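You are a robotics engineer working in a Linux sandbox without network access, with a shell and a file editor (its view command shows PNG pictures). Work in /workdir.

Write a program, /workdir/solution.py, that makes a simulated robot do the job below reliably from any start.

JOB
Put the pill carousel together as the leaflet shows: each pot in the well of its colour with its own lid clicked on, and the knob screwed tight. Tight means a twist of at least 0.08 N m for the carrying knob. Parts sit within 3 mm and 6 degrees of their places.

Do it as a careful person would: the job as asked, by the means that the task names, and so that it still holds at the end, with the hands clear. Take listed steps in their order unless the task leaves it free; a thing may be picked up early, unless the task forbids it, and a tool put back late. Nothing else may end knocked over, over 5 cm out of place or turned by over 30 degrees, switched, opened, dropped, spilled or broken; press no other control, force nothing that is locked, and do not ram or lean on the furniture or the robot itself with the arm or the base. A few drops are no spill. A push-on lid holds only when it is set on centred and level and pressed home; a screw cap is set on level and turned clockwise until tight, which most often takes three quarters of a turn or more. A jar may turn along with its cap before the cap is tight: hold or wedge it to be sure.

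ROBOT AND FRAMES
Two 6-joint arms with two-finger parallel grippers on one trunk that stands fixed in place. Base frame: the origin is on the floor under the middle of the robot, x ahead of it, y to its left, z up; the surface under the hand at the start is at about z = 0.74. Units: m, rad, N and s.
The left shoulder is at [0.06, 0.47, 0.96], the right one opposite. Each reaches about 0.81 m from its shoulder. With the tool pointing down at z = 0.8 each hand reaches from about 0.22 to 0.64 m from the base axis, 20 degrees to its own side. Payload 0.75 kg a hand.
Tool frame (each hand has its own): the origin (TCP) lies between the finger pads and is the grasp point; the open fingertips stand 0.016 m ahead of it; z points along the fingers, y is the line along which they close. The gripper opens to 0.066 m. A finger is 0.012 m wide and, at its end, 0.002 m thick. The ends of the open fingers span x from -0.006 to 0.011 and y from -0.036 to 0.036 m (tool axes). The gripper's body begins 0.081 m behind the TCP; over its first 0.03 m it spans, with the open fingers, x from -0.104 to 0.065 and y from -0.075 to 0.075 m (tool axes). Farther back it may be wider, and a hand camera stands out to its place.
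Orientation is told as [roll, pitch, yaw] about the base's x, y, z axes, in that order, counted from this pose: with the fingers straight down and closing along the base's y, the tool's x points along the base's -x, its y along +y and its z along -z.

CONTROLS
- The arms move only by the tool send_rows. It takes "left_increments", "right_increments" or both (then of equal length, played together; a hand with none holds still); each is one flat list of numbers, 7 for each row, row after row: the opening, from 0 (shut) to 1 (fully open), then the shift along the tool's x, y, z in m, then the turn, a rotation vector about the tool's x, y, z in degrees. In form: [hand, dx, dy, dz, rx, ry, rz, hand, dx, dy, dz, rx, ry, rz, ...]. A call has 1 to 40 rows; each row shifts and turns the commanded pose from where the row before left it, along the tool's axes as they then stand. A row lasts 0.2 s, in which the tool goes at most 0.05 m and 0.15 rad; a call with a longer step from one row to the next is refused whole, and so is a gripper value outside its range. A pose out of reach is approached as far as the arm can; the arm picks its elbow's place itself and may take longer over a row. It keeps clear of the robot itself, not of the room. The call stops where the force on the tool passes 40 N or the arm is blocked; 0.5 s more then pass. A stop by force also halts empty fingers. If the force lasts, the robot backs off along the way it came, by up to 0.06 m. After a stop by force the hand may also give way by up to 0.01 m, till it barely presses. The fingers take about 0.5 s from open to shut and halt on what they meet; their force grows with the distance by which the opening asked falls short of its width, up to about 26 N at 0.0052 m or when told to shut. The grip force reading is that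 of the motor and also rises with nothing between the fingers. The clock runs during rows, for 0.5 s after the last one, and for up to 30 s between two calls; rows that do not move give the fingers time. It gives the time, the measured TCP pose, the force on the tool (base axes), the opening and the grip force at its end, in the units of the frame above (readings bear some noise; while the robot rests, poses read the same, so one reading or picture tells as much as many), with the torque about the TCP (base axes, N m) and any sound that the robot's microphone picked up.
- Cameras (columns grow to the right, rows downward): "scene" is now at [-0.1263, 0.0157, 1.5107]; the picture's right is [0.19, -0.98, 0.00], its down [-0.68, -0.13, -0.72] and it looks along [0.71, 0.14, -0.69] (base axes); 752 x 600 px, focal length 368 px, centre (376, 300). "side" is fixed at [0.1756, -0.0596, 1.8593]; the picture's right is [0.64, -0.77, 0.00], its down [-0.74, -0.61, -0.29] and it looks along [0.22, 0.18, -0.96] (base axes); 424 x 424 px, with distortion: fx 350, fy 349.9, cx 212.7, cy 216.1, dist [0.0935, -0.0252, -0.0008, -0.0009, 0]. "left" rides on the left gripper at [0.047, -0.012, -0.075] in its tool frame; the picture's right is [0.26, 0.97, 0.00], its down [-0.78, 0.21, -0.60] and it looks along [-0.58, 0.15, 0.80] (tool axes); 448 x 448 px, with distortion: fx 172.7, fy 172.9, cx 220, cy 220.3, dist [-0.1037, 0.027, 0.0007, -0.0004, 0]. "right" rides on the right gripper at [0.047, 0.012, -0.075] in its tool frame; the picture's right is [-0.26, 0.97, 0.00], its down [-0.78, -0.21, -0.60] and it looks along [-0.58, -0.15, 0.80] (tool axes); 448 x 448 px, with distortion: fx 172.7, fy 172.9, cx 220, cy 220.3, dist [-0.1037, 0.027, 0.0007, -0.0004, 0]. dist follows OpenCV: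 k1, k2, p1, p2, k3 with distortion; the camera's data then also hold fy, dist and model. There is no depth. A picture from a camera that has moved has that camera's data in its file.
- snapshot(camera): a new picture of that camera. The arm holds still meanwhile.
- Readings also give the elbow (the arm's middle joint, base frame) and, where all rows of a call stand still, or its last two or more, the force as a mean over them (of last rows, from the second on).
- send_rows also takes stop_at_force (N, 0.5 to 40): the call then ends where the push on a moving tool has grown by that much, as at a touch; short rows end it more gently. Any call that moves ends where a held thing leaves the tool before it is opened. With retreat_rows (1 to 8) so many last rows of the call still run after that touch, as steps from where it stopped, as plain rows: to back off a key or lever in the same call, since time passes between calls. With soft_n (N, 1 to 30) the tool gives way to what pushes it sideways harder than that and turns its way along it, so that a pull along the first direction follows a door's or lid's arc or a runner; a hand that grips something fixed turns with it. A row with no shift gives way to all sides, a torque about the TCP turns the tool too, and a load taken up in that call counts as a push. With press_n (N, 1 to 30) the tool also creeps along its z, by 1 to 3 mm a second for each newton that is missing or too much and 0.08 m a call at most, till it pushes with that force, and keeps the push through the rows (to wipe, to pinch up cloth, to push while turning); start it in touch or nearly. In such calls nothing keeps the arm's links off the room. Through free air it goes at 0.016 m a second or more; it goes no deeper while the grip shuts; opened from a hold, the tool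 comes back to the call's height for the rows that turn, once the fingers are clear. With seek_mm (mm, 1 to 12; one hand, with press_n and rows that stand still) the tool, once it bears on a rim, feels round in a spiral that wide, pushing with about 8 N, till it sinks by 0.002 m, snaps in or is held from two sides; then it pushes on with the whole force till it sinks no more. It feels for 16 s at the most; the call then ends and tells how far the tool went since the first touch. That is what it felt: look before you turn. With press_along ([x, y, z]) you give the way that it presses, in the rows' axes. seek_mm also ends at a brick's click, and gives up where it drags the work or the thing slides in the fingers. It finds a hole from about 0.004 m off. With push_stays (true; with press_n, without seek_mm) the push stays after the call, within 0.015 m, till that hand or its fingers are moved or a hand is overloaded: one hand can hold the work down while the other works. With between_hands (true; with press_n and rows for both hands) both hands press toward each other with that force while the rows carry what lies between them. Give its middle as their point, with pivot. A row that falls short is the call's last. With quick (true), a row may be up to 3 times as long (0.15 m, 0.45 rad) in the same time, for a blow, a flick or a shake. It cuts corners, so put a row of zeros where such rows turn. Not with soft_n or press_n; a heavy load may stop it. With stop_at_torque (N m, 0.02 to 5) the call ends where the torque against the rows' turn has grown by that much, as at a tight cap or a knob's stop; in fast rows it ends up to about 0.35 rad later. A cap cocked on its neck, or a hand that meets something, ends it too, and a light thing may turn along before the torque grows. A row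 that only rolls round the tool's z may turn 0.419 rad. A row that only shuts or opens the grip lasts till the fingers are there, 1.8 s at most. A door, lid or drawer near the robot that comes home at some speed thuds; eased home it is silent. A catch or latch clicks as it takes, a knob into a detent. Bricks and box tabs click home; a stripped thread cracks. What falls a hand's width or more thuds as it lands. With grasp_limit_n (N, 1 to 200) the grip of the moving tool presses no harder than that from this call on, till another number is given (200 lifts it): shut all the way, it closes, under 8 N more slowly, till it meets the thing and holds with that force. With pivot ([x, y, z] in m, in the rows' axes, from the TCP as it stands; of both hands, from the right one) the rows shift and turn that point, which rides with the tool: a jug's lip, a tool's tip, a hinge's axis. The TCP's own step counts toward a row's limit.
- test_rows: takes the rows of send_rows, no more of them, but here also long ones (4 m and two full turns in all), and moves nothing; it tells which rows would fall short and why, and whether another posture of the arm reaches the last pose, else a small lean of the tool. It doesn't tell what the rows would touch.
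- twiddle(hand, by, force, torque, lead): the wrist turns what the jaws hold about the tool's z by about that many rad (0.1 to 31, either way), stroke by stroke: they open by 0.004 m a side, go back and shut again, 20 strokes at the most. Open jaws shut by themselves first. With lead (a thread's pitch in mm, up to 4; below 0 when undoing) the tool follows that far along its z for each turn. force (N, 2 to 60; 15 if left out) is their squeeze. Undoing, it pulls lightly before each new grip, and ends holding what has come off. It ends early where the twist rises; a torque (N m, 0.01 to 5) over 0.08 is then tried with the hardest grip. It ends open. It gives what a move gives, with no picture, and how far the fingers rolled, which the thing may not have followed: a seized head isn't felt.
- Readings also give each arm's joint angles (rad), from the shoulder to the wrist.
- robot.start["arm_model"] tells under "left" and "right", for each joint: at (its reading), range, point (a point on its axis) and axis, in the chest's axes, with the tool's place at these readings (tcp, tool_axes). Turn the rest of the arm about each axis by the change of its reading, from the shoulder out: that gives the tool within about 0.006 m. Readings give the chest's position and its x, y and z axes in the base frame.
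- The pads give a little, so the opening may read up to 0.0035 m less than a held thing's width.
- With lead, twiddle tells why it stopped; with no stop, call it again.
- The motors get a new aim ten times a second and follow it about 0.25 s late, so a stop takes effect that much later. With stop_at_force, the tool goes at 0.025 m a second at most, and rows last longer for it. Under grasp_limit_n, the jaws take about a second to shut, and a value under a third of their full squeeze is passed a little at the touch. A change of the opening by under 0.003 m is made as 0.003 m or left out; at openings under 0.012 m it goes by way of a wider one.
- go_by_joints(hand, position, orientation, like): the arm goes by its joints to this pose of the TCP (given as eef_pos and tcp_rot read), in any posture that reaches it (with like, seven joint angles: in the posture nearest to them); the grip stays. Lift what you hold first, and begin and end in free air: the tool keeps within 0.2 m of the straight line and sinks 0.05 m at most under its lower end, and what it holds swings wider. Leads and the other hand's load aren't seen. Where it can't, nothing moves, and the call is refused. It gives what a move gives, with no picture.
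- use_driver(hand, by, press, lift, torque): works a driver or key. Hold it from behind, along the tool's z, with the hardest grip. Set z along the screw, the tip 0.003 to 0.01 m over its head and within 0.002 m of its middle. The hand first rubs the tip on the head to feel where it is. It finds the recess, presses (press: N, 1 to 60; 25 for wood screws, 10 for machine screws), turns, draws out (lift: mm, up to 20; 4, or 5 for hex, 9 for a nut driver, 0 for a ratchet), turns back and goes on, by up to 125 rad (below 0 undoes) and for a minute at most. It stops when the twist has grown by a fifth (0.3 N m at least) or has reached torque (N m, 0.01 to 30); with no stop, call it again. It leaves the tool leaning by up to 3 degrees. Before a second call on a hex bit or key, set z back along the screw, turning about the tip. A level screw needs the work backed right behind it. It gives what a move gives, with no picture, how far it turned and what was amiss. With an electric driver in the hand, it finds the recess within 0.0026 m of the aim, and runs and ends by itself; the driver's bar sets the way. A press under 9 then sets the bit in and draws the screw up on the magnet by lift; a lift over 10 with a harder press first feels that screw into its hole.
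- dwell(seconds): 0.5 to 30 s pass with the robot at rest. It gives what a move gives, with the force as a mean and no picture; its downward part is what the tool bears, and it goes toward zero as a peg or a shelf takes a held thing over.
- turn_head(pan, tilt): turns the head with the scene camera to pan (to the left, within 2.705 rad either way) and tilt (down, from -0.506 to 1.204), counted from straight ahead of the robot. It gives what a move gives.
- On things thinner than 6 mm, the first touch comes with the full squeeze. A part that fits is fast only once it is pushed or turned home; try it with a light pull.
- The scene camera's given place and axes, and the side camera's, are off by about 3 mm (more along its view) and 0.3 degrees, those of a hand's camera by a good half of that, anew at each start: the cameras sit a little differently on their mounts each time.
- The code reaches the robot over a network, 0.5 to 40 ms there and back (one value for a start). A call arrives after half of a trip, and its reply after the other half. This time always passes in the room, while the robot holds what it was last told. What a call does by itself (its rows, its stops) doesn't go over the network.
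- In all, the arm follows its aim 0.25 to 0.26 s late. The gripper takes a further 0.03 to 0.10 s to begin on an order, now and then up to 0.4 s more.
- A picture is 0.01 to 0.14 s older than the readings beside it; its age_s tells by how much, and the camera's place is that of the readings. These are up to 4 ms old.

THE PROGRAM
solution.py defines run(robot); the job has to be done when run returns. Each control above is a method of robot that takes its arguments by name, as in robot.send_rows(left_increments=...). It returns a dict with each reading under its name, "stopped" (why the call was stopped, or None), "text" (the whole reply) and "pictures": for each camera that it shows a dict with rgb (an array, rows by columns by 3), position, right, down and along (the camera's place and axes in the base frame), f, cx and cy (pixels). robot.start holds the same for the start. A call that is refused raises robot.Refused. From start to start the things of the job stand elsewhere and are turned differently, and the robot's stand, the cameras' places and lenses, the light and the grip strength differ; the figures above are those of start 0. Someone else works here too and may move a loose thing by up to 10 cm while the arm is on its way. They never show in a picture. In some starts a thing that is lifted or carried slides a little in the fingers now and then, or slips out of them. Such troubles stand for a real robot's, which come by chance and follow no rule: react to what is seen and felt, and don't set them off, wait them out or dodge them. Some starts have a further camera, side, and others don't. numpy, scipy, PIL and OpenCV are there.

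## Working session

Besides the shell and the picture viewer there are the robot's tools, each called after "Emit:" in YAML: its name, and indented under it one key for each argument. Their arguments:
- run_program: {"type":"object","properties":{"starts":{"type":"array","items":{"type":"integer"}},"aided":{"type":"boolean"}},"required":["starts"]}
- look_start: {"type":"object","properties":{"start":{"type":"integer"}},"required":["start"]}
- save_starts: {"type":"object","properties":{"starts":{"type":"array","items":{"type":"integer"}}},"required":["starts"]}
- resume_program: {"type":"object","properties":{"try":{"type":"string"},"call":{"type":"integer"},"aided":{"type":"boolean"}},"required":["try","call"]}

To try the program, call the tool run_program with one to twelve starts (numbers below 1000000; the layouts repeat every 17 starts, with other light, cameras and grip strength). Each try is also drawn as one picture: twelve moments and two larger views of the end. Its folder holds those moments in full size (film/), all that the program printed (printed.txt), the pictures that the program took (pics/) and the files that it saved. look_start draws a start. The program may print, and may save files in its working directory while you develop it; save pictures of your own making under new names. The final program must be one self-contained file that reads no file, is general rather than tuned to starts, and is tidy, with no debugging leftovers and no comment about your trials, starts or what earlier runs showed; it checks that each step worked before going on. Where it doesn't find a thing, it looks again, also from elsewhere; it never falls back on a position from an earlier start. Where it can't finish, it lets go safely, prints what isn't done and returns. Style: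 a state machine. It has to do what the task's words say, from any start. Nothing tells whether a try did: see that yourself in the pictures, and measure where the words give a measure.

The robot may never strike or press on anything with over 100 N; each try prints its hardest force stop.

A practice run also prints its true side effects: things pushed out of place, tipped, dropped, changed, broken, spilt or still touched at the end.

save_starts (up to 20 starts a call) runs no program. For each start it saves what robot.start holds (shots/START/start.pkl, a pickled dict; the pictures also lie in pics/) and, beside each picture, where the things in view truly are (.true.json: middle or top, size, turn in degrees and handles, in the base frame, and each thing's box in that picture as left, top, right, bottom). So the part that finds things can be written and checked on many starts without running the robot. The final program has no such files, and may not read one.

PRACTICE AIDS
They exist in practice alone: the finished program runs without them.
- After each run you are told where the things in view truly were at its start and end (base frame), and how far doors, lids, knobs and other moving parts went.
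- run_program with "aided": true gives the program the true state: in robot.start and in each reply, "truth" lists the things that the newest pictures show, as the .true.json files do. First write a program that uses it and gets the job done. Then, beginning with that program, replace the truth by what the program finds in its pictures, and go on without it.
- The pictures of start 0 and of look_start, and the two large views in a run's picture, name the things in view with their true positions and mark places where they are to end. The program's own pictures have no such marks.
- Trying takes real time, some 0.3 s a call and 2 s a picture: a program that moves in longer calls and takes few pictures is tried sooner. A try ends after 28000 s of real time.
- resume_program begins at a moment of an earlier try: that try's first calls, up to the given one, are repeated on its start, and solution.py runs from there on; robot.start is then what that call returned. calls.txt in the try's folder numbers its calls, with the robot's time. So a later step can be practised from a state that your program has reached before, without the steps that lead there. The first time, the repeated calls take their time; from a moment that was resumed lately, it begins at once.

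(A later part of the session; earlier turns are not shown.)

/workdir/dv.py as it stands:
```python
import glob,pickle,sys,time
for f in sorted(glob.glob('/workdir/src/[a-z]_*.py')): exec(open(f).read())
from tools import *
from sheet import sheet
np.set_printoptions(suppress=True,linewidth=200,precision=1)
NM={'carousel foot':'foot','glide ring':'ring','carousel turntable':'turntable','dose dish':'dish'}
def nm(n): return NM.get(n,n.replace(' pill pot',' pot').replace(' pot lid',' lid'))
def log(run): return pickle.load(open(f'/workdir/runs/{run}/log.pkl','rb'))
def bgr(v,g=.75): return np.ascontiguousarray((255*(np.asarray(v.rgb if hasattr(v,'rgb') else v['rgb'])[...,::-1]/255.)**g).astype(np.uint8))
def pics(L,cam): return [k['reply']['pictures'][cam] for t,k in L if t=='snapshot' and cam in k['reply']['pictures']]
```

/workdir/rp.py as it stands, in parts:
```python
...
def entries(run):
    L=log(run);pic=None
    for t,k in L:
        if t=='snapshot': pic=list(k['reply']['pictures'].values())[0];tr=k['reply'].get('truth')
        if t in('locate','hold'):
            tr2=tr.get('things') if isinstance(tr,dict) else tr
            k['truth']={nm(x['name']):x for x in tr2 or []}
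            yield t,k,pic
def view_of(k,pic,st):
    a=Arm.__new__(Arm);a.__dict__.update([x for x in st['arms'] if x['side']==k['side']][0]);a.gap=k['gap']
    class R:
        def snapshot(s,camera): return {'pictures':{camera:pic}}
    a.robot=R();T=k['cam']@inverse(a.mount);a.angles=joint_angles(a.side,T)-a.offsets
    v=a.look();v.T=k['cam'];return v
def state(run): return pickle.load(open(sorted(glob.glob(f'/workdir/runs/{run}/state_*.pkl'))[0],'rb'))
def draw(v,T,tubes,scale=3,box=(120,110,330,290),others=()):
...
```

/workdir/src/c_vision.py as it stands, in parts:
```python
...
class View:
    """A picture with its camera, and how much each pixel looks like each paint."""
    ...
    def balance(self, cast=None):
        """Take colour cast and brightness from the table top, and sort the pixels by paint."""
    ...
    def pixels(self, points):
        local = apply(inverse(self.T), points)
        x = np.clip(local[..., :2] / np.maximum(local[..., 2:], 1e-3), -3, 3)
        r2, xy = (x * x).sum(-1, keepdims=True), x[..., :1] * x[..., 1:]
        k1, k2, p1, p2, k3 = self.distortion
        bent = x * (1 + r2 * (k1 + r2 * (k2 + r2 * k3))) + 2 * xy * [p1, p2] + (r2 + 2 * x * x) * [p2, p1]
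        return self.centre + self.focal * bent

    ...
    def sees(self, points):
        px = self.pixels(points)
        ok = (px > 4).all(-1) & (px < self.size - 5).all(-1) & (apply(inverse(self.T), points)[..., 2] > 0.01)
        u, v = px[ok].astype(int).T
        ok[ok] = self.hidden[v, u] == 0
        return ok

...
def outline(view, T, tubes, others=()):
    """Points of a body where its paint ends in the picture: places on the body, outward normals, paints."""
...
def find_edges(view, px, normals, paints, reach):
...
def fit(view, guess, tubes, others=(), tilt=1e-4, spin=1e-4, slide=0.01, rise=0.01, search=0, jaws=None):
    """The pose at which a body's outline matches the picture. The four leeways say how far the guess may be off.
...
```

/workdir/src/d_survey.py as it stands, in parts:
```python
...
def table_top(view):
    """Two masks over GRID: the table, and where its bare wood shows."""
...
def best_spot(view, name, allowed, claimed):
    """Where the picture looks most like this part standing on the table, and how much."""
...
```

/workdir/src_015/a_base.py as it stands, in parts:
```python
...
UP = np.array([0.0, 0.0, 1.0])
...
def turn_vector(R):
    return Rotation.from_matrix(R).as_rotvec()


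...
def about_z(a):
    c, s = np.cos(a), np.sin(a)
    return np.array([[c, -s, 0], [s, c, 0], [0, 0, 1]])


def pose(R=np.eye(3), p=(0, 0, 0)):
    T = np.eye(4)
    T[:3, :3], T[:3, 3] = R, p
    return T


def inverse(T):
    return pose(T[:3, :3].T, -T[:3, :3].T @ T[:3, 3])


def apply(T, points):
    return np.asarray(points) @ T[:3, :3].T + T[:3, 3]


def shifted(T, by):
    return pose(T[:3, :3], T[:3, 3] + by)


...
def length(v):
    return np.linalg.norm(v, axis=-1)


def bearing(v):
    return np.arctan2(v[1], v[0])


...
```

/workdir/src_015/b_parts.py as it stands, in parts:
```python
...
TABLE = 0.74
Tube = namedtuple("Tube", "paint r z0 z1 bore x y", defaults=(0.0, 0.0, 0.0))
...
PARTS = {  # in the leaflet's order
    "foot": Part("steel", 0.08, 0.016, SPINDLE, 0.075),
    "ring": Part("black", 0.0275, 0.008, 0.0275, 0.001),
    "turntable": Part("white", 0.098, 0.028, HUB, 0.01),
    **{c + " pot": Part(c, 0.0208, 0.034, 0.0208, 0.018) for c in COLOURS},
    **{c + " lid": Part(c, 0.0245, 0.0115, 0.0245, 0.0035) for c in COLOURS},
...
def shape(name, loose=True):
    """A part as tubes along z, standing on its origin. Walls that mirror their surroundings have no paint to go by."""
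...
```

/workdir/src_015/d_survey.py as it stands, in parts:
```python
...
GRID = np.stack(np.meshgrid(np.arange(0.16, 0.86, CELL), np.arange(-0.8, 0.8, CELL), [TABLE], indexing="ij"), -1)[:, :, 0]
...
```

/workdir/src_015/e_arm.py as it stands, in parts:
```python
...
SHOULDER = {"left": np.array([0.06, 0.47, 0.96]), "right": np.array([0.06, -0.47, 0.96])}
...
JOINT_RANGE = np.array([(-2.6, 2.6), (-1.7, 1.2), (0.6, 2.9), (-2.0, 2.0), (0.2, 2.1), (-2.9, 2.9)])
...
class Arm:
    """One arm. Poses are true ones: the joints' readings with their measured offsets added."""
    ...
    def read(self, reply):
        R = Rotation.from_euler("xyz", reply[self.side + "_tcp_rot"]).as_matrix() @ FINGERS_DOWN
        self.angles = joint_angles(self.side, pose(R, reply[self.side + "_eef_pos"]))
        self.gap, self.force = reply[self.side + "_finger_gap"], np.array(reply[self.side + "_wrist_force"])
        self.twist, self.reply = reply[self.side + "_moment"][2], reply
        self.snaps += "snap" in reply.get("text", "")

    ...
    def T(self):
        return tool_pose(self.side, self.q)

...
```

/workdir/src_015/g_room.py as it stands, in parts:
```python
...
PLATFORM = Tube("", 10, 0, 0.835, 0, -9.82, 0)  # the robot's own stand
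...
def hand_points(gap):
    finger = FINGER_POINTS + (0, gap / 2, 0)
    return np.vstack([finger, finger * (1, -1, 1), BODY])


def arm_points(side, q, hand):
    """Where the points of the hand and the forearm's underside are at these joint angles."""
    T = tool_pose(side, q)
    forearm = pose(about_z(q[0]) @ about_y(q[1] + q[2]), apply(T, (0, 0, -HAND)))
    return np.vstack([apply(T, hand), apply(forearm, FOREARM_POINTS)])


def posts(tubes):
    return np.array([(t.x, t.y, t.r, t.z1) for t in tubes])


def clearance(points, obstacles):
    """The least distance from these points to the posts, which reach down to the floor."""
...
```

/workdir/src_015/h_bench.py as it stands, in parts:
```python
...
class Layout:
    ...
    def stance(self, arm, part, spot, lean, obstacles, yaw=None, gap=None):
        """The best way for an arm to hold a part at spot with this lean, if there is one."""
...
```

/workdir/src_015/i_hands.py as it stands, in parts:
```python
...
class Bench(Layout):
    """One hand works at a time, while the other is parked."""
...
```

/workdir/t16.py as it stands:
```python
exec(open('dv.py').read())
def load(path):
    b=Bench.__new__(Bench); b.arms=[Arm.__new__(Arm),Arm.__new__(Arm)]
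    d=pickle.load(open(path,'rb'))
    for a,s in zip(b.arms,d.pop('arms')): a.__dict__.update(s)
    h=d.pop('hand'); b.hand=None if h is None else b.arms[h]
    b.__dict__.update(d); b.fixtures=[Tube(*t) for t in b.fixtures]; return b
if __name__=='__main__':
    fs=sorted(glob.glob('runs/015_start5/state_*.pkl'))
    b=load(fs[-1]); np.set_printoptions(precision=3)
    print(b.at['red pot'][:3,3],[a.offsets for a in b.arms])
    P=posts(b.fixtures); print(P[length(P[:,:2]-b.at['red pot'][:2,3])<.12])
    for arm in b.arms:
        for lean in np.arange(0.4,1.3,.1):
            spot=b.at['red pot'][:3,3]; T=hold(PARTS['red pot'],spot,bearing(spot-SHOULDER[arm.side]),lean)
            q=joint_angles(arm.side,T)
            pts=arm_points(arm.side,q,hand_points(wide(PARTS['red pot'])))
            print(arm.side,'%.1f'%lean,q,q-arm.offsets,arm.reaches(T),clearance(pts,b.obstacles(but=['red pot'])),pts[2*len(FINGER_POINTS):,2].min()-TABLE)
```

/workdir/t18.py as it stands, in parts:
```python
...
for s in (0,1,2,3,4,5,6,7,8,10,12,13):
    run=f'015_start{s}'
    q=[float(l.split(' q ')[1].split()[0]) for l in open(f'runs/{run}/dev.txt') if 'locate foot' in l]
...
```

View /workdir/pics/a.png

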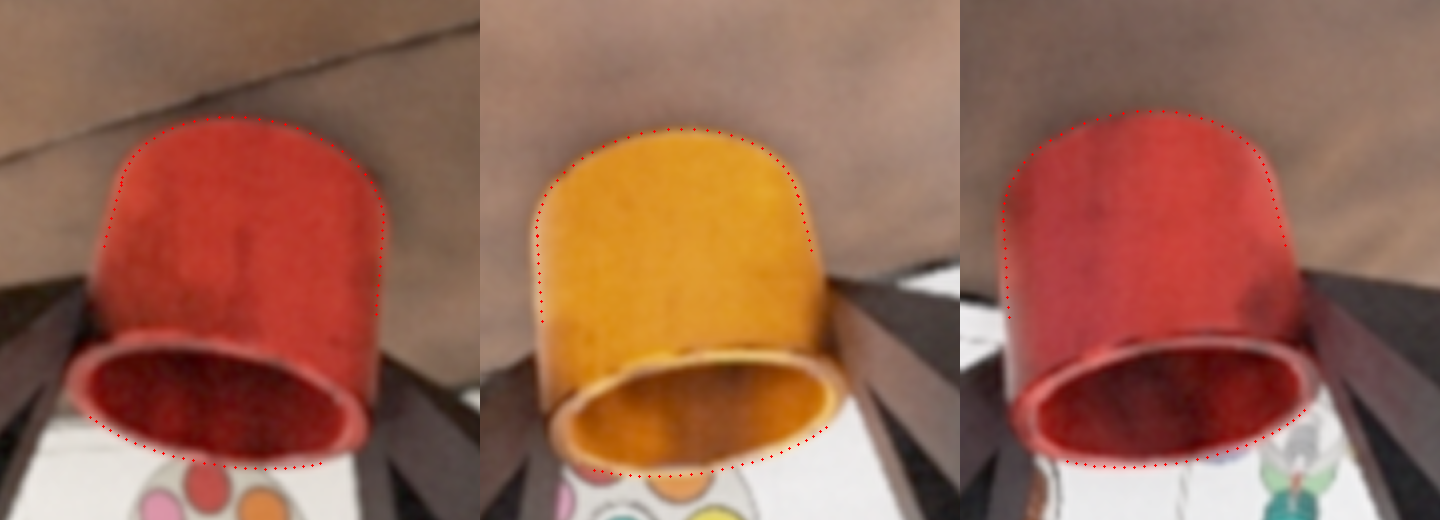

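```bash
cd /workdir && nproc && cat > t23.py <<'E'
exec(open('rp.py').read())
from multiprocessing import Pool
np.set_printoptions(precision=2)
keep=pickle.load(open('/tmp/holds.pkl','rb'))
D=[(view_of(k,pic,st),k) for run,k,pic,st in keep if k['name'].endswith('pot') and k['first']]
def model(c,r0,r1,h,n=2):
    zs=np.linspace(0,h,n+1);rs=np.linspace(r0,r1,n)
    return [Tube(c,r,a,b) for r,a,b in zip(rs,zs,zs[1:])]
def ev(p):
    res=[];tl=[];sh=[]
    for v,k in D:
        tb=model(PARTS[k['name']].paint,*p)
        f=fit(v,k['guess'],tb,spin=.05,slide=.002,rise=.001)
        pts,n,pa=outline(v,f.T,tb);px=v.pixels(apply(f.T,pts));e,ok=find_edges(v,px,n,pa,2.5)
        m=((e-px)*n).sum(1)[ok];res.append(np.sqrt(np.mean(np.minimum(m**2,4))))
        yaw=bearing(k['tool'][:2,1])-np.pi/2
        sh.append((f.T[:3,3]-k['guess'][:3,3])@about_z(yaw))
        g=fit(v,k['guess'],tb,tilt=.05,spin=.05,slide=.002,rise=.001,jaws=k['tool'][:3,1]);tl.append(turn_vector(g.T[:3,:3]@k['guess'][:3,:3].T)@k['tool'][:3,1])
    return p,np.mean(res),np.mean(tl)*1e3,np.std(tl)*1e3,np.mean(sh,0)*1e3,np.std(sh,0)*1e3
ps=[(.0208,.0208,.034,1)]+[(r0,r1,h,3) for r0 in (.0205,.021) for r1 in (.021,.0215,.022) for h in (.033,.034)]+[(.0212,.0212,.033,1),(.0212,.0212,.034,1),(.0215,.0215,.033,1)]
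with Pool(4) as P:
    for r in P.map(ev,ps): print(r[0],'rms %.3f tilt %.0f+-%.0f'%r[1:4],r[4],r[5])
E
OMP_NUM_THREADS=1 python3 t23.py; python3 - <<'E'
import json,glob
t=json.load(open(glob.glob('/workdir/shots/0/**/*scene*.true.json',recursive=True)[0]))
t=t['things'] if isinstance(t,dict) else t
for x in t: print(x['name'],x['size'],x['centre'][2])
E
```

```text
2
(0.0208, 0.0208, 0.034, 1) rms 0.655 tilt 69+-55 [ 1.29 -0.48 -0.59] [0.76 0.32 0.51]
(0.0205, 0.021, 0.033, 3) rms 0.597 tilt 48+-37 [ 0.29 -0.31  0.77] [0.66 0.24 0.52]
(0.0205, 0.021, 0.034, 3) rms 0.733 tilt 72+-57 [ 0.94 -0.48 -0.56] [0.75 0.36 0.51]
(0.0205, 0.0215, 0.033, 3) rms 0.610 tilt 56+-33 [ 0.6  -0.31  0.2 ] [0.66 0.23 0.54]
(0.0205, 0.0215, 0.034, 3) rms 0.737 tilt 79+-55 [ 1.23 -0.5  -1.12] [0.74 0.35 0.51]
(0.0205, 0.022, 0.033, 3) rms 0.655 tilt 71+-24 [ 0.91 -0.3  -0.36] [0.65 0.22 0.57]
(0.0205, 0.022, 0.034, 3) rms 0.758 tilt 90+-45 [ 1.53 -0.48 -1.67] [0.72 0.31 0.57]
(0.021, 0.021, 0.033, 3) rms 0.466 tilt 33+-35 [ 1.11 -0.4   0.29] [0.68 0.26 0.54]
(0.021, 0.021, 0.034, 3) rms 0.604 tilt 59+-58 [ 1.72 -0.55 -1.01] [0.75 0.35 0.52]
(0.021, 0.0215, 0.033, 3) rms 0.481 tilt 41+-34 [ 1.38 -0.43 -0.25] [0.67 0.27 0.56]
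(0.021, 0.0215, 0.034, 3) rms 0.610 tilt 68+-58 [ 1.99 -0.6  -1.55] [0.73 0.36 0.54]
(0.021, 0.022, 0.033, 3) rms 0.522 tilt 55+-29 [ 1.7  -0.44 -0.82] [0.67 0.27 0.61]
(0.021, 0.022, 0.034, 3) rms 0.622 tilt 80+-51 [ 2.31 -0.6  -2.13] [0.72 0.36 0.62]
(0.0212, 0.0212, 0.033, 1) rms 0.415 tilt 35+-30 [ 1.56 -0.45 -0.11] [0.67 0.28 0.54]
(0.0212, 0.0212, 0.034, 1) rms 0.543 tilt 62+-55 [ 2.15 -0.59 -1.39] [0.74 0.36 0.54]
(0.0215, 0.0215, 0.033, 1) rms 0.368 tilt 30+-29 [ 2.24 -0.55 -0.74] [0.68 0.33 0.57]
carousel foot [0.16, 0.16, 0.131] 0.806
glide ring [0.056, 0.055, 0.008] 0.744
carousel turntable [0.196, 0.196, 0.028] 0.754
red pill pot [0.042, 0.041, 0.034] 0.757
orange pill pot [0.042, 0.041, 0.034] 0.757
yellow pill pot [0.042, 0.041, 0.034] 0.757
green pill pot [0.042, 0.041, 0.034] 0.757
blue pill pot [0.042, 0.041, 0.034] 0.757
purple pill pot [0.042, 0.041, 0.034] 0.757
pink pill pot [0.042, 0.041, 0.034] 0.757
long column [0.026, 0.025, 0.04] 0.76
dose dish [0.058, 0.058, 0.014] 0.747
short column [0.02, 0.019, 0.012] 0.746
red pot lid [0.049, 0.049, 0.012] 0.746
orange pot lid [0.049, 0.049, 0.012] 0.746
yellow pot lid [0.049, 0.049, 0.012] 0.746
```

```bash
cd /workdir && sed -i 's/Part(c, 0.0208, 0.034, 0.0208, 0.018)/Part(c, 0.021, 0.0333, 0.0208, 0.018)/' src/b_parts.py && cat > t24.py <<'E'
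exec(open('rp.py').read())
from multiprocessing import Pool
np.set_printoptions(precision=1)
keep=pickle.load(open('/tmp/holds.pkl','rb'))
def ev(i):
    run,k,pic,st=keep[i];v=view_of(k,pic,st);T=k['guess'];tubes=shape(k['name']);first=k['first']
    kept=fit(v,T,tubes,spin=0.05,slide=0.002 if first else 1e-5,rise=0.001 if first else 1e-5,search=6*first)
    slid=max((fit(v,shifted(T,-d*UP),tubes,spin=.05,slide=.001,rise=.005) for d in (.003,.008)),key=lambda f:f.quality)
    tr=k['truth'].get(k['name']);dz=(tr['centre'][2]-tr['size'][2]/2-T[2,3])*1e3 if tr else np.nan
    return run,k['name'],first,kept.quality,(kept.T-T)[:3,3]*1e3,slid.quality,(slid.T-T)[:3,3]*1e3,dz
with Pool(2) as P: R=P.map(ev,range(len(keep)))
for r in R:
    if r[6][2]<-1.8 and r[5]>r[3]-.05 or r[7]<-3 or r[5]>r[3]+.15: print(r[0][4:],r[1],'first' if r[2] else '','kept %.2f'%r[3],r[4],'slid %.2f'%r[5],r[6],'true dz %.1f'%r[7])
import collections
Q=collections.defaultdict(list)
for r in R: Q[(r[1].split()[1] if r[1].endswith(('pot','lid')) else r[1],r[2])].append(r[3])
for n,q in Q.items(): print(n,np.percentile(q,[0,10,50]).round(2).tolist())
E
OMP_NUM_THREADS=1 python3 t24.py
```

```text
start1 orange pot  kept 0.64 [-0.  0.  0.] slid 0.85 [0.1 0.9 0.3] true dz 1.7
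start1 short column first kept 1.00 [ 0.6 -0.  -1.3] slid 1.00 [ 1.3  0.1 -2.3] true dz 0.9
start2 orange pot  kept 0.61 [ 0. -0.  0.] slid 0.77 [0.5 0.2 0.3] true dz 0.3
start2 red lid  kept 0.12 [ 0. -0. -0.] slid 0.67 [ 0.5  1.2 -5.4] true dz -2.2
start3 red lid  kept 0.39 [-0. -0. -0.] slid 0.75 [ 0.3  0.8 -1.6] true dz -0.2
start3 pink lid  kept 0.11 [ 0. -0. -0.] slid 0.72 [ 0.1  0.2 -5.4] true dz nan
start3 short column  kept 0.18 [ 0. -0.  0.] slid 0.39 [ 0.6  1.1 -9.1] true dz 1.0
start4 orange pot  kept 0.80 [0. 0. 0.] slid 0.75 [ 0.6  1.2 -2.1] true dz -1.0
start4 short column first kept 0.00 [0. 0. 0.] slid 0.00 [ 0.  0. -3.] true dz 3.0
start4 short column  kept 0.00 [ 0. -0.  0.] slid 0.33 [ 0.8  1.1 -6. ] true dz 1.7
start7 green pot  kept 0.61 [-0.  0. -0.] slid 0.85 [ 0.6  0.3 -1.9] true dz -1.5
start7 long column  kept 0.27 [-0. -0. -0.] slid 0.91 [-0.3 -0.  -3.6] true dz -2.2
start7 short column  kept 0.08 [-0.  0. -0.] slid 0.31 [  0.2   1.  -10.8] true dz -0.8
start8 orange pot  kept 0.21 [-0.  0. -0.] slid 0.89 [-0.5  0.9 -4.5] true dz -2.2
start8 pink pot  kept 0.59 [0. 0. 0.] slid 0.84 [-1.2  0.   1.2] true dz 2.0
start8 purple lid  kept 0.17 [ 0. -0. -0.] slid 0.72 [ 0.7  0.8 -4.5] true dz nan
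start8 short column  kept 0.27 [ 0.  0. -0.] slid 0.36 [ 0.7  1.5 -9. ] true dz 2.7
start10 orange pot  kept 0.81 [-0.  0.  0.] slid 0.78 [ 0.4  2.4 -3.6] true dz 0.4
start12 red pot  kept 0.66 [0. 0. 0.] slid 0.82 [0.2 0.3 0.6] true dz 2.5
start12 short column first kept 0.00 [0. 0. 0.] slid 0.00 [ 0.  0. -3.] true dz 2.8
start12 short column  kept 0.00 [0. 0. 0.] slid 0.38 [ 0.8  1.2 -8.4] true dz 1.7
('lid', True) [0.8, 0.99, 1.0]
('lid', False) [0.11, 0.67, 0.74]
('long column', True) [0.92, 0.92, 1.0]
('long column', False) [0.27, 0.74, 0.86]
('ring', True) [0.81, 0.91, 0.98]
('ring', False) [0.64, 0.76, 0.88]
('turntable', True) [0.7, 0.7, 0.78]
('turntable', False) [0.69, 0.7, 0.77]
('pot', True) [0.71, 0.84, 0.97]
('pot', False) [0.21, 0.65, 0.79]
('dish', True) [0.88, 0.9, 0.98]
('dish', False) [0.7, 0.77, 0.83]
('short column', True) [0.0, 0.0, 1.0]
('short column', False) [0.0, 0.0, 0.4]
('knob', True) [1.0, 1.0, 1.0]
('knob', False) [0.92, 0.93, 0.98]
```

```bash
cd /workdir && cat > t25.py <<'E'
exec(open('t16.py').read().split("if __name__")[0])
import json
np.set_printoptions(precision=3)
LAY=pickle.load(open('layouts.pkl','rb'))
W={}
for s,(F,fx,bare) in LAY.items():
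    for n,T in F.items():
        k=n.split()[1] if n.endswith(('pot','lid')) else n
        W.setdefault(k,[]).append((min(length((T[:3,3]-S)[:2]) for S in SHOULDER.values()),T[0,3],abs(T[1,3])))
for k,v in W.items(): v=np.array(v);print(k,'out',np.sort(v[:,0])[-4:],'min',v[:,0].min().round(3),'x',v[:,1].min().round(3),v[:,1].max().round(3),'y',v[:,2].max().round(3))
b=load(sorted(glob.glob('runs/015_start10/state_*.pkl'))[0]);arm=b.arms[1]
for q in ([-0.37,0.27,2.62,0.8,0.72,-2.77],[-0.37,0.35,2.6,0.87,0.66,-2.86]):
    pts=arm_points('right',np.array(q)+arm.offsets,hand_points(.066));c=[clearance(p[None],posts([PLATFORM])) for p in pts];k=np.argmin(c);print(min(c),k,len(pts),pts[k],pts[:,0].min(),pts[pts[:,0].argmin()])
JOINT_RANGE[1,1]=1.215;arm.offsets=np.zeros(6)
for n in ('red pot','red lid','long column','dish','short column','knob','ring','turntable'):
    out=0
    for d in np.arange(.6,.8,.003):
        for lean in np.arange(0,1.05,.1):
            if b.stance(arm,PARTS[n],np.array([.06+d,-.47,TABLE]),lean,posts([PLATFORM]),yaw=0): out=(round(d,3),round(lean,1))
    print(n,out)
E
python3 t25.py; grep "long column" runs/015_start4/dev.txt | head -3; python3 - <<'E'
exec(open('/workdir/t16.py').read().split("if __name__")[0])
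fs=sorted(glob.glob('runs/015_start4/state_*.pkl'));print(load(fs[0]).at['long column'][:3,3]*1e3, pickle.load(open('layouts.pkl','rb'))[4][0]['long column'][:3,3]*1e3)
import json
t=json.load(open(glob.glob('/workdir/shots/4/**/*scene*.true.json',recursive=True)[0]));t=t['things'] if isinstance(t,dict) else t
print([x['centre'] for x in t if x['name']=='long column'])
E
```

```text
foot out [0.644 0.646 0.647 0.651] min 0.511 x 0.426 0.572 y 0.183
turntable out [0.523 0.525 0.539 0.553] min 0.385 x 0.433 0.563 y 0.464
lid out [0.64  0.651 0.664 0.667] min 0.193 x 0.249 0.723 y 0.567
knob out [0.537 0.545 0.668 0.687] min 0.384 x 0.277 0.641 y 0.195
pot out [0.709 0.712 0.728 0.736] min 0.256 x 0.311 0.726 y 0.541
dish out [0.423 0.464 0.472 0.6  ] min 0.241 x 0.259 0.576 y 0.496
ring out [0.528 0.533 0.561 0.687] min 0.338 x 0.294 0.575 y 0.296
long column out [0.53  0.546 0.583 0.624] min 0.274 x 0.231 0.548 y 0.359
short column out [0.411 0.435 0.447 0.486] min 0.224 x 0.279 0.494 y 0.486
0.0054013829444556904 290 810 [ 0.174 -0.483  0.839] 0.16055518694165555 [ 0.161 -0.543  1.166]
0.00865661413896568 200 810 [ 0.178 -0.469  0.832] 0.17665159224776456 [ 0.177 -0.549  1.155]
red pot (np.float64(0.747), np.float64(0.9))
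red lid (np.float64(0.738), np.float64(0.9))
long column (np.float64(0.747), np.float64(0.9))
dish (np.float64(0.738), np.float64(0.9))
short column (np.float64(0.738), np.float64(0.9))
knob (np.float64(0.741), np.float64(0.9))
ring (np.float64(0.738), np.float64(0.9))
turntable (np.float64(0.741), np.float64(0.9))
[594.7] === pick long column
[605.5] locate long column q 0.22 [ -6.88 -11.41  -3.63   0.53  -1.11  -0.  ] z 0.7364
[605.5] !! Setback the long column is not where it was
[328.2 312.  740. ] [231.  78. 740.]
[[0.231, 0.078, 0.76]]
```

```bash
cd /workdir && cat > t26.py <<'E'
exec(open('t16.py').read().split("if __name__")[0])
exec(open('rp.py').read())
run='015_start4';L=log(run);b=load(sorted(glob.glob(f'runs/{run}/state_*.pkl'))[0])
v=View(pics(L,'scene')[0]).balance()
im=cv2.resize(bgr(v,.7),None,fx=4,fy=4,interpolation=cv2.INTER_CUBIC)
for n in ('long column','short column','ring','dish'):
    x,y=v.pixels(b.at[n][:3,3])*4;cv2.putText(im,n,(int(x)+20,int(y)),0,.6,(0,255,255));cv2.circle(im,(int(x),int(y)),3,(0,0,255),-1)
cv2.imwrite('pics/a.png',im[800:1500,600:2000])
print(len(pics(L,'scene')))
# how well the hands' survey pictures confirm every part
for s in (0,1,2,3,4,5,6,7,8,10,12,13):
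    run=f'015_start{s}';L=log(run);b=load(sorted(glob.glob(f'runs/{run}/state_*.pkl'))[0]);st=state(run);Q={n:[] for n in b.at}
    for a in b.arms:
        for p in pics(L,a.side)[:5]:
            T0=View(p).T@inverse(inverse(a.T)@a.T);r=[k['reply'] for t,k in L if t=='snapshot' and k['reply']['pictures'].get(a.side) is p][0]
            a.read(r);v=view_of(dict(side=a.side,gap=.066,cam=a.T@a.mount),p,st)
            for n,T in b.at.items():
                if v.sees(T[None,:3,3])[0] and length(T[:3,3]-v.eye)<.4: Q[n].append(fit(v,T,shape(n),spin=.1,slide=.004,rise=.002).quality)
    print(s,{n:(len(q),round(max(q,default=0),2)) for n,q in Q.items() if max(q,default=0)<.75})
E
python3 t26.py
```

```text
Traceback (most recent call last):
  File "/workdir/t26.py", line 3, in <module>
    run='015_start4';L=log(run);b=load(sorted(glob.glob(f'runs/{run}/state_*.pkl'))[0])
                                  ~~~~^^^^^^^^^^^^^^^^^^^^^^^^^^^^^^^^^^^^^^^^^^^^^^^^^
  File "/workdir/tools.py", line 2, in load
    def load(s): return pickle.load(open(f'/workdir/shots/{s}/start.pkl','rb'))
                                    ~~~~^^^^^^^^^^^^^^^^^^^^^^^^^^^^^^^^^^^^^^
FileNotFoundError: [Errno 2] No such file or directory: '/workdir/shots/runs/015_start4/state_0027.pkl/start.pkl'
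```

View /workdir/pics/a.png

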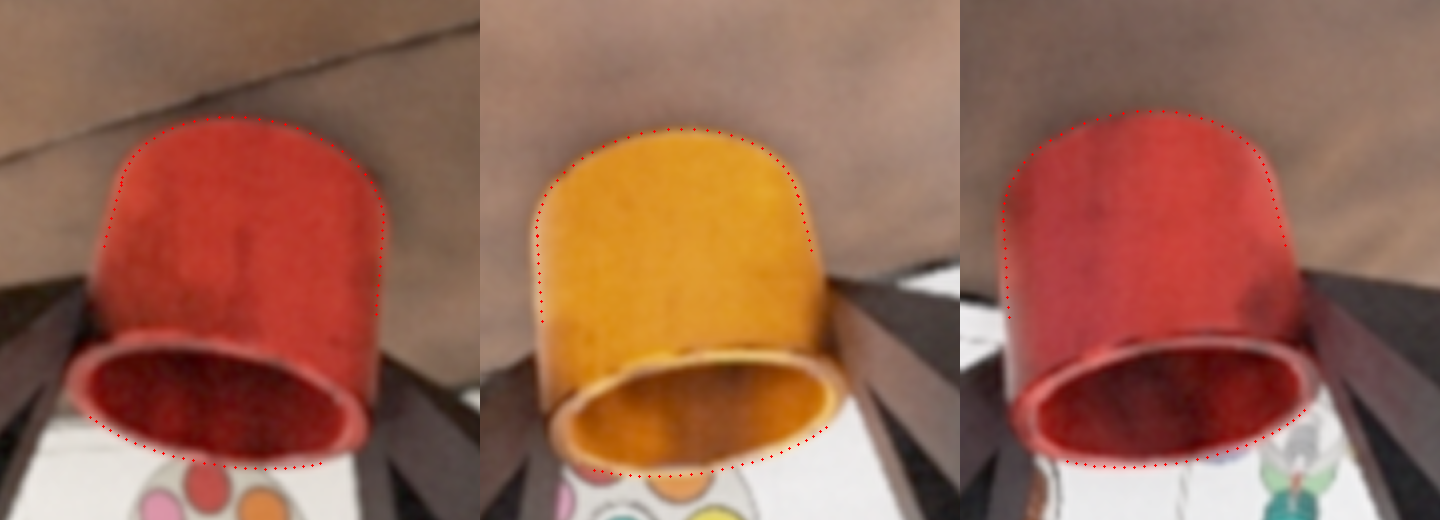

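```bash
cd /workdir && cat >> rp.py <<'E'
def bench_of(path):
    b=Bench.__new__(Bench); b.arms=[Arm.__new__(Arm),Arm.__new__(Arm)]
    d=pickle.load(open(path,'rb'))
    for a,s in zip(b.arms,d.pop('arms')): a.__dict__.update(s)
    h=d.pop('hand'); b.hand=None if h is None else b.arms[h]
    b.__dict__.update(d); b.fixtures=[Tube(*t) for t in b.fixtures]; return b
def states(run): return sorted(glob.glob(f'/workdir/runs/{run}/state_*.pkl'))
E
sed -i '1d; s/load(sorted(glob.glob(f.runs\/{run}\/state_\*.pkl.))\[0\])/bench_of(states(run)[0])/' t26.py && python3 t26.py
```

```text
4Traceback (most recent call last):
  File "/workdir/t26.py", line 15, in <module>
    a.read(r);v=view_of(dict(side=a.side,gap=.066,cam=a.T@a.mount),p,st)
    ~~~~~~^^^
  File "<string>", line 71, in read
KeyError: 'left_tcp_rot'
```

```bash
cd /workdir && python3 - <<'E'
s=open('t26.py').read()
s=s.replace("""            T0=View(p).T@inverse(inverse(a.T)@a.T);r=[k['reply'] for t,k in L if t=='snapshot' and k['reply']['pictures'].get(a.side) is p][0]
""","""            i=[i for i,(t,k) in enumerate(L) if t=='snapshot' and k['reply']['pictures'].get(a.side) is p][0];r=L[i-1][1]['reply']
""")
open('t26.py','w').write(s)
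E
python3 t26.py
```

```text
4
0 {'turntable': (0, 0)}
1 {'pink lid': (0, 0), 'blue lid': (0, 0)}
2 {'blue lid': (0, 0), 'green pot': (0, 0), 'short column': (0, 0)}
3 {'red lid': (0, 0), 'pink pot': (0, 0), 'short column': (1, 0.65)}
4 {'green pot': (0, 0), 'blue lid': (0, 0), 'long column': (2, 0.38), 'short column': (2, 0.71)}
5 {'orange lid': (5, 0.68)}
6 {'blue pot': (0, 0)}
7 {'blue lid': (0, 0), 'yellow pot': (0, 0)}
8 {'blue lid': (0, 0), 'orange pot': (0, 0)}
10 {'turntable': (0, 0)}
12 {'green lid': (0, 0), 'green pot': (0, 0), 'blue lid': (0, 0)}
13 {'red lid': (0, 0)}
```

View /workdir/pics/a.png

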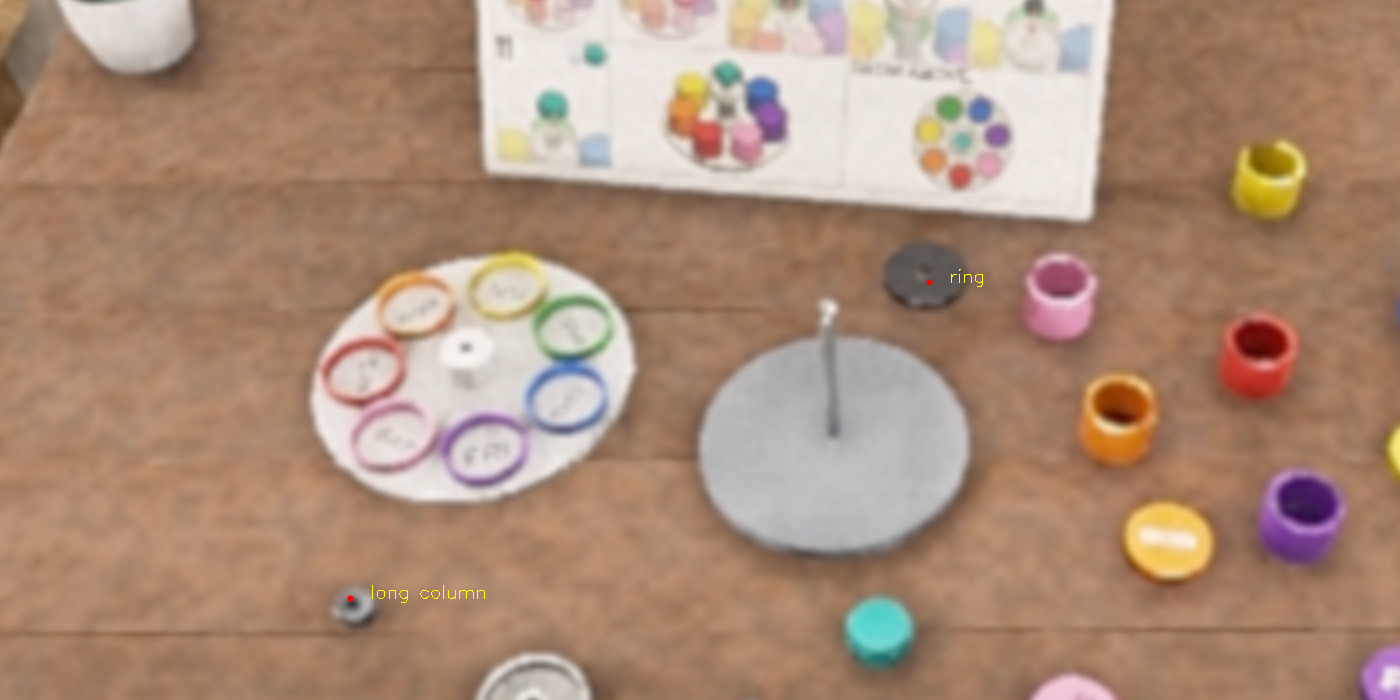

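```bash
cd /workdir && cat > t27.py <<'E'
exec(open('rp.py').read())
import json
np.set_printoptions(precision=3)
H=[]
for run in sorted(glob.glob('runs/015_start*')):
    run=run[5:];L=log(run);tr=L[0][1]['reply']['truth'];tr=tr.get('things') if isinstance(tr,dict) else tr
    T={nm(x['name']):x for x in tr}
    for t,k in L[:6]:
        if t=='snapshot':
            tr=k['reply']['truth'];tr=tr.get('things') if isinstance(tr,dict) else tr;T.update({nm(x['name']):x for x in tr});break
    H.append((run,pics(L,'scene')[0],T));b=bench_of(states(run)[0])
    if run.endswith('t4'): print(b.at['short column'][:3,3],b.at['long column'][:3,3],T['short column']['centre'])
pickle.dump(H,open('/tmp/heads.pkl','wb'))
ims=[]
for run,p,T in H:
    v=View(p).balance();table,_=table_top(v);out=run
    for there in ('long column','short column'):
        c=np.r_[T[there]['centre'][:2],TABLE];near=table&(length(GRID-c)<.03)
        for n in ('long column','short column'):
            sc,spot=best_spot(v,n,near,np.zeros(v.hidden.shape,bool))
            q=fit(v,pose(p=spot),shape(n),slide=.005,rise=1e-5).quality if spot is not None else 0
            out+=f' | {n[0]} on {there[0]}: {sc:.2f} q{q:.2f}'
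        x,y=v.pixels(c+.015*UP).astype(int);ims.append(cv2.resize(bgr(v,.7)[y-20:y+20,x-15:x+15],None,fx=4,fy=4,interpolation=cv2.INTER_CUBIC))
    print(out)
cv2.imwrite('pics/a.png',np.vstack([np.hstack(ims[::2]),np.hstack(ims[1::2])]))
E
python3 t27.py
```

```text
[0.227 0.079 0.74 ] [0.328 0.312 0.74 ] [0.322, 0.303, 0.746]
015_start0 | l on l: 0.91 q1.00 | s on l: 0.35 q0.75 | l on s: 0.22 q0.38 | s on s: 0.61 q0.71
015_start1 | l on l: 0.92 q0.97 | s on l: 0.32 q1.00 | l on s: 0.40 q0.32 | s on s: 0.86 q0.76
015_start10 | l on l: 0.82 q0.97 | s on l: 0.29 q0.75 | l on s: 0.40 q0.37 | s on s: 0.86 q1.00
015_start12 | l on l: 0.60 q0.91 | s on l: 0.34 q1.00 | l on s: 0.37 q0.33 | s on s: 0.82 q0.94
015_start13 | l on l: 0.49 q0.93 | s on l: 0.23 q0.69 | l on s: 0.30 q0.30 | s on s: 0.78 q0.90
015_start2 | l on l: 0.84 q1.00 | s on l: 0.27 q1.00 | l on s: 0.30 q0.48 | s on s: 0.71 q1.00
015_start3 | l on l: 0.70 q1.00 | s on l: 0.26 q1.00 | l on s: 0.42 q0.33 | s on s: 0.87 q0.80
015_start4 | l on l: 0.27 q0.77 | s on l: 0.36 q0.52 | l on s: 0.36 q0.34 | s on s: 0.76 q0.71
015_start5 | l on l: 0.88 q1.00 | s on l: 0.31 q0.55 | l on s: 0.40 q0.27 | s on s: 0.83 q0.96
015_start6 | l on l: 0.90 q0.97 | s on l: 0.31 q0.86 | l on s: 0.38 q0.24 | s on s: 0.74 q0.71
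015_start7 | l on l: 0.66 q1.00 | s on l: 0.33 q0.91 | l on s: 0.33 q0.31 | s on s: 0.78 q0.80
015_start8 | l on l: 0.83 q0.90 | s on l: 0.31 q0.92 | l on s: 0.34 q0.32 | s on s: 0.71 q0.86
```

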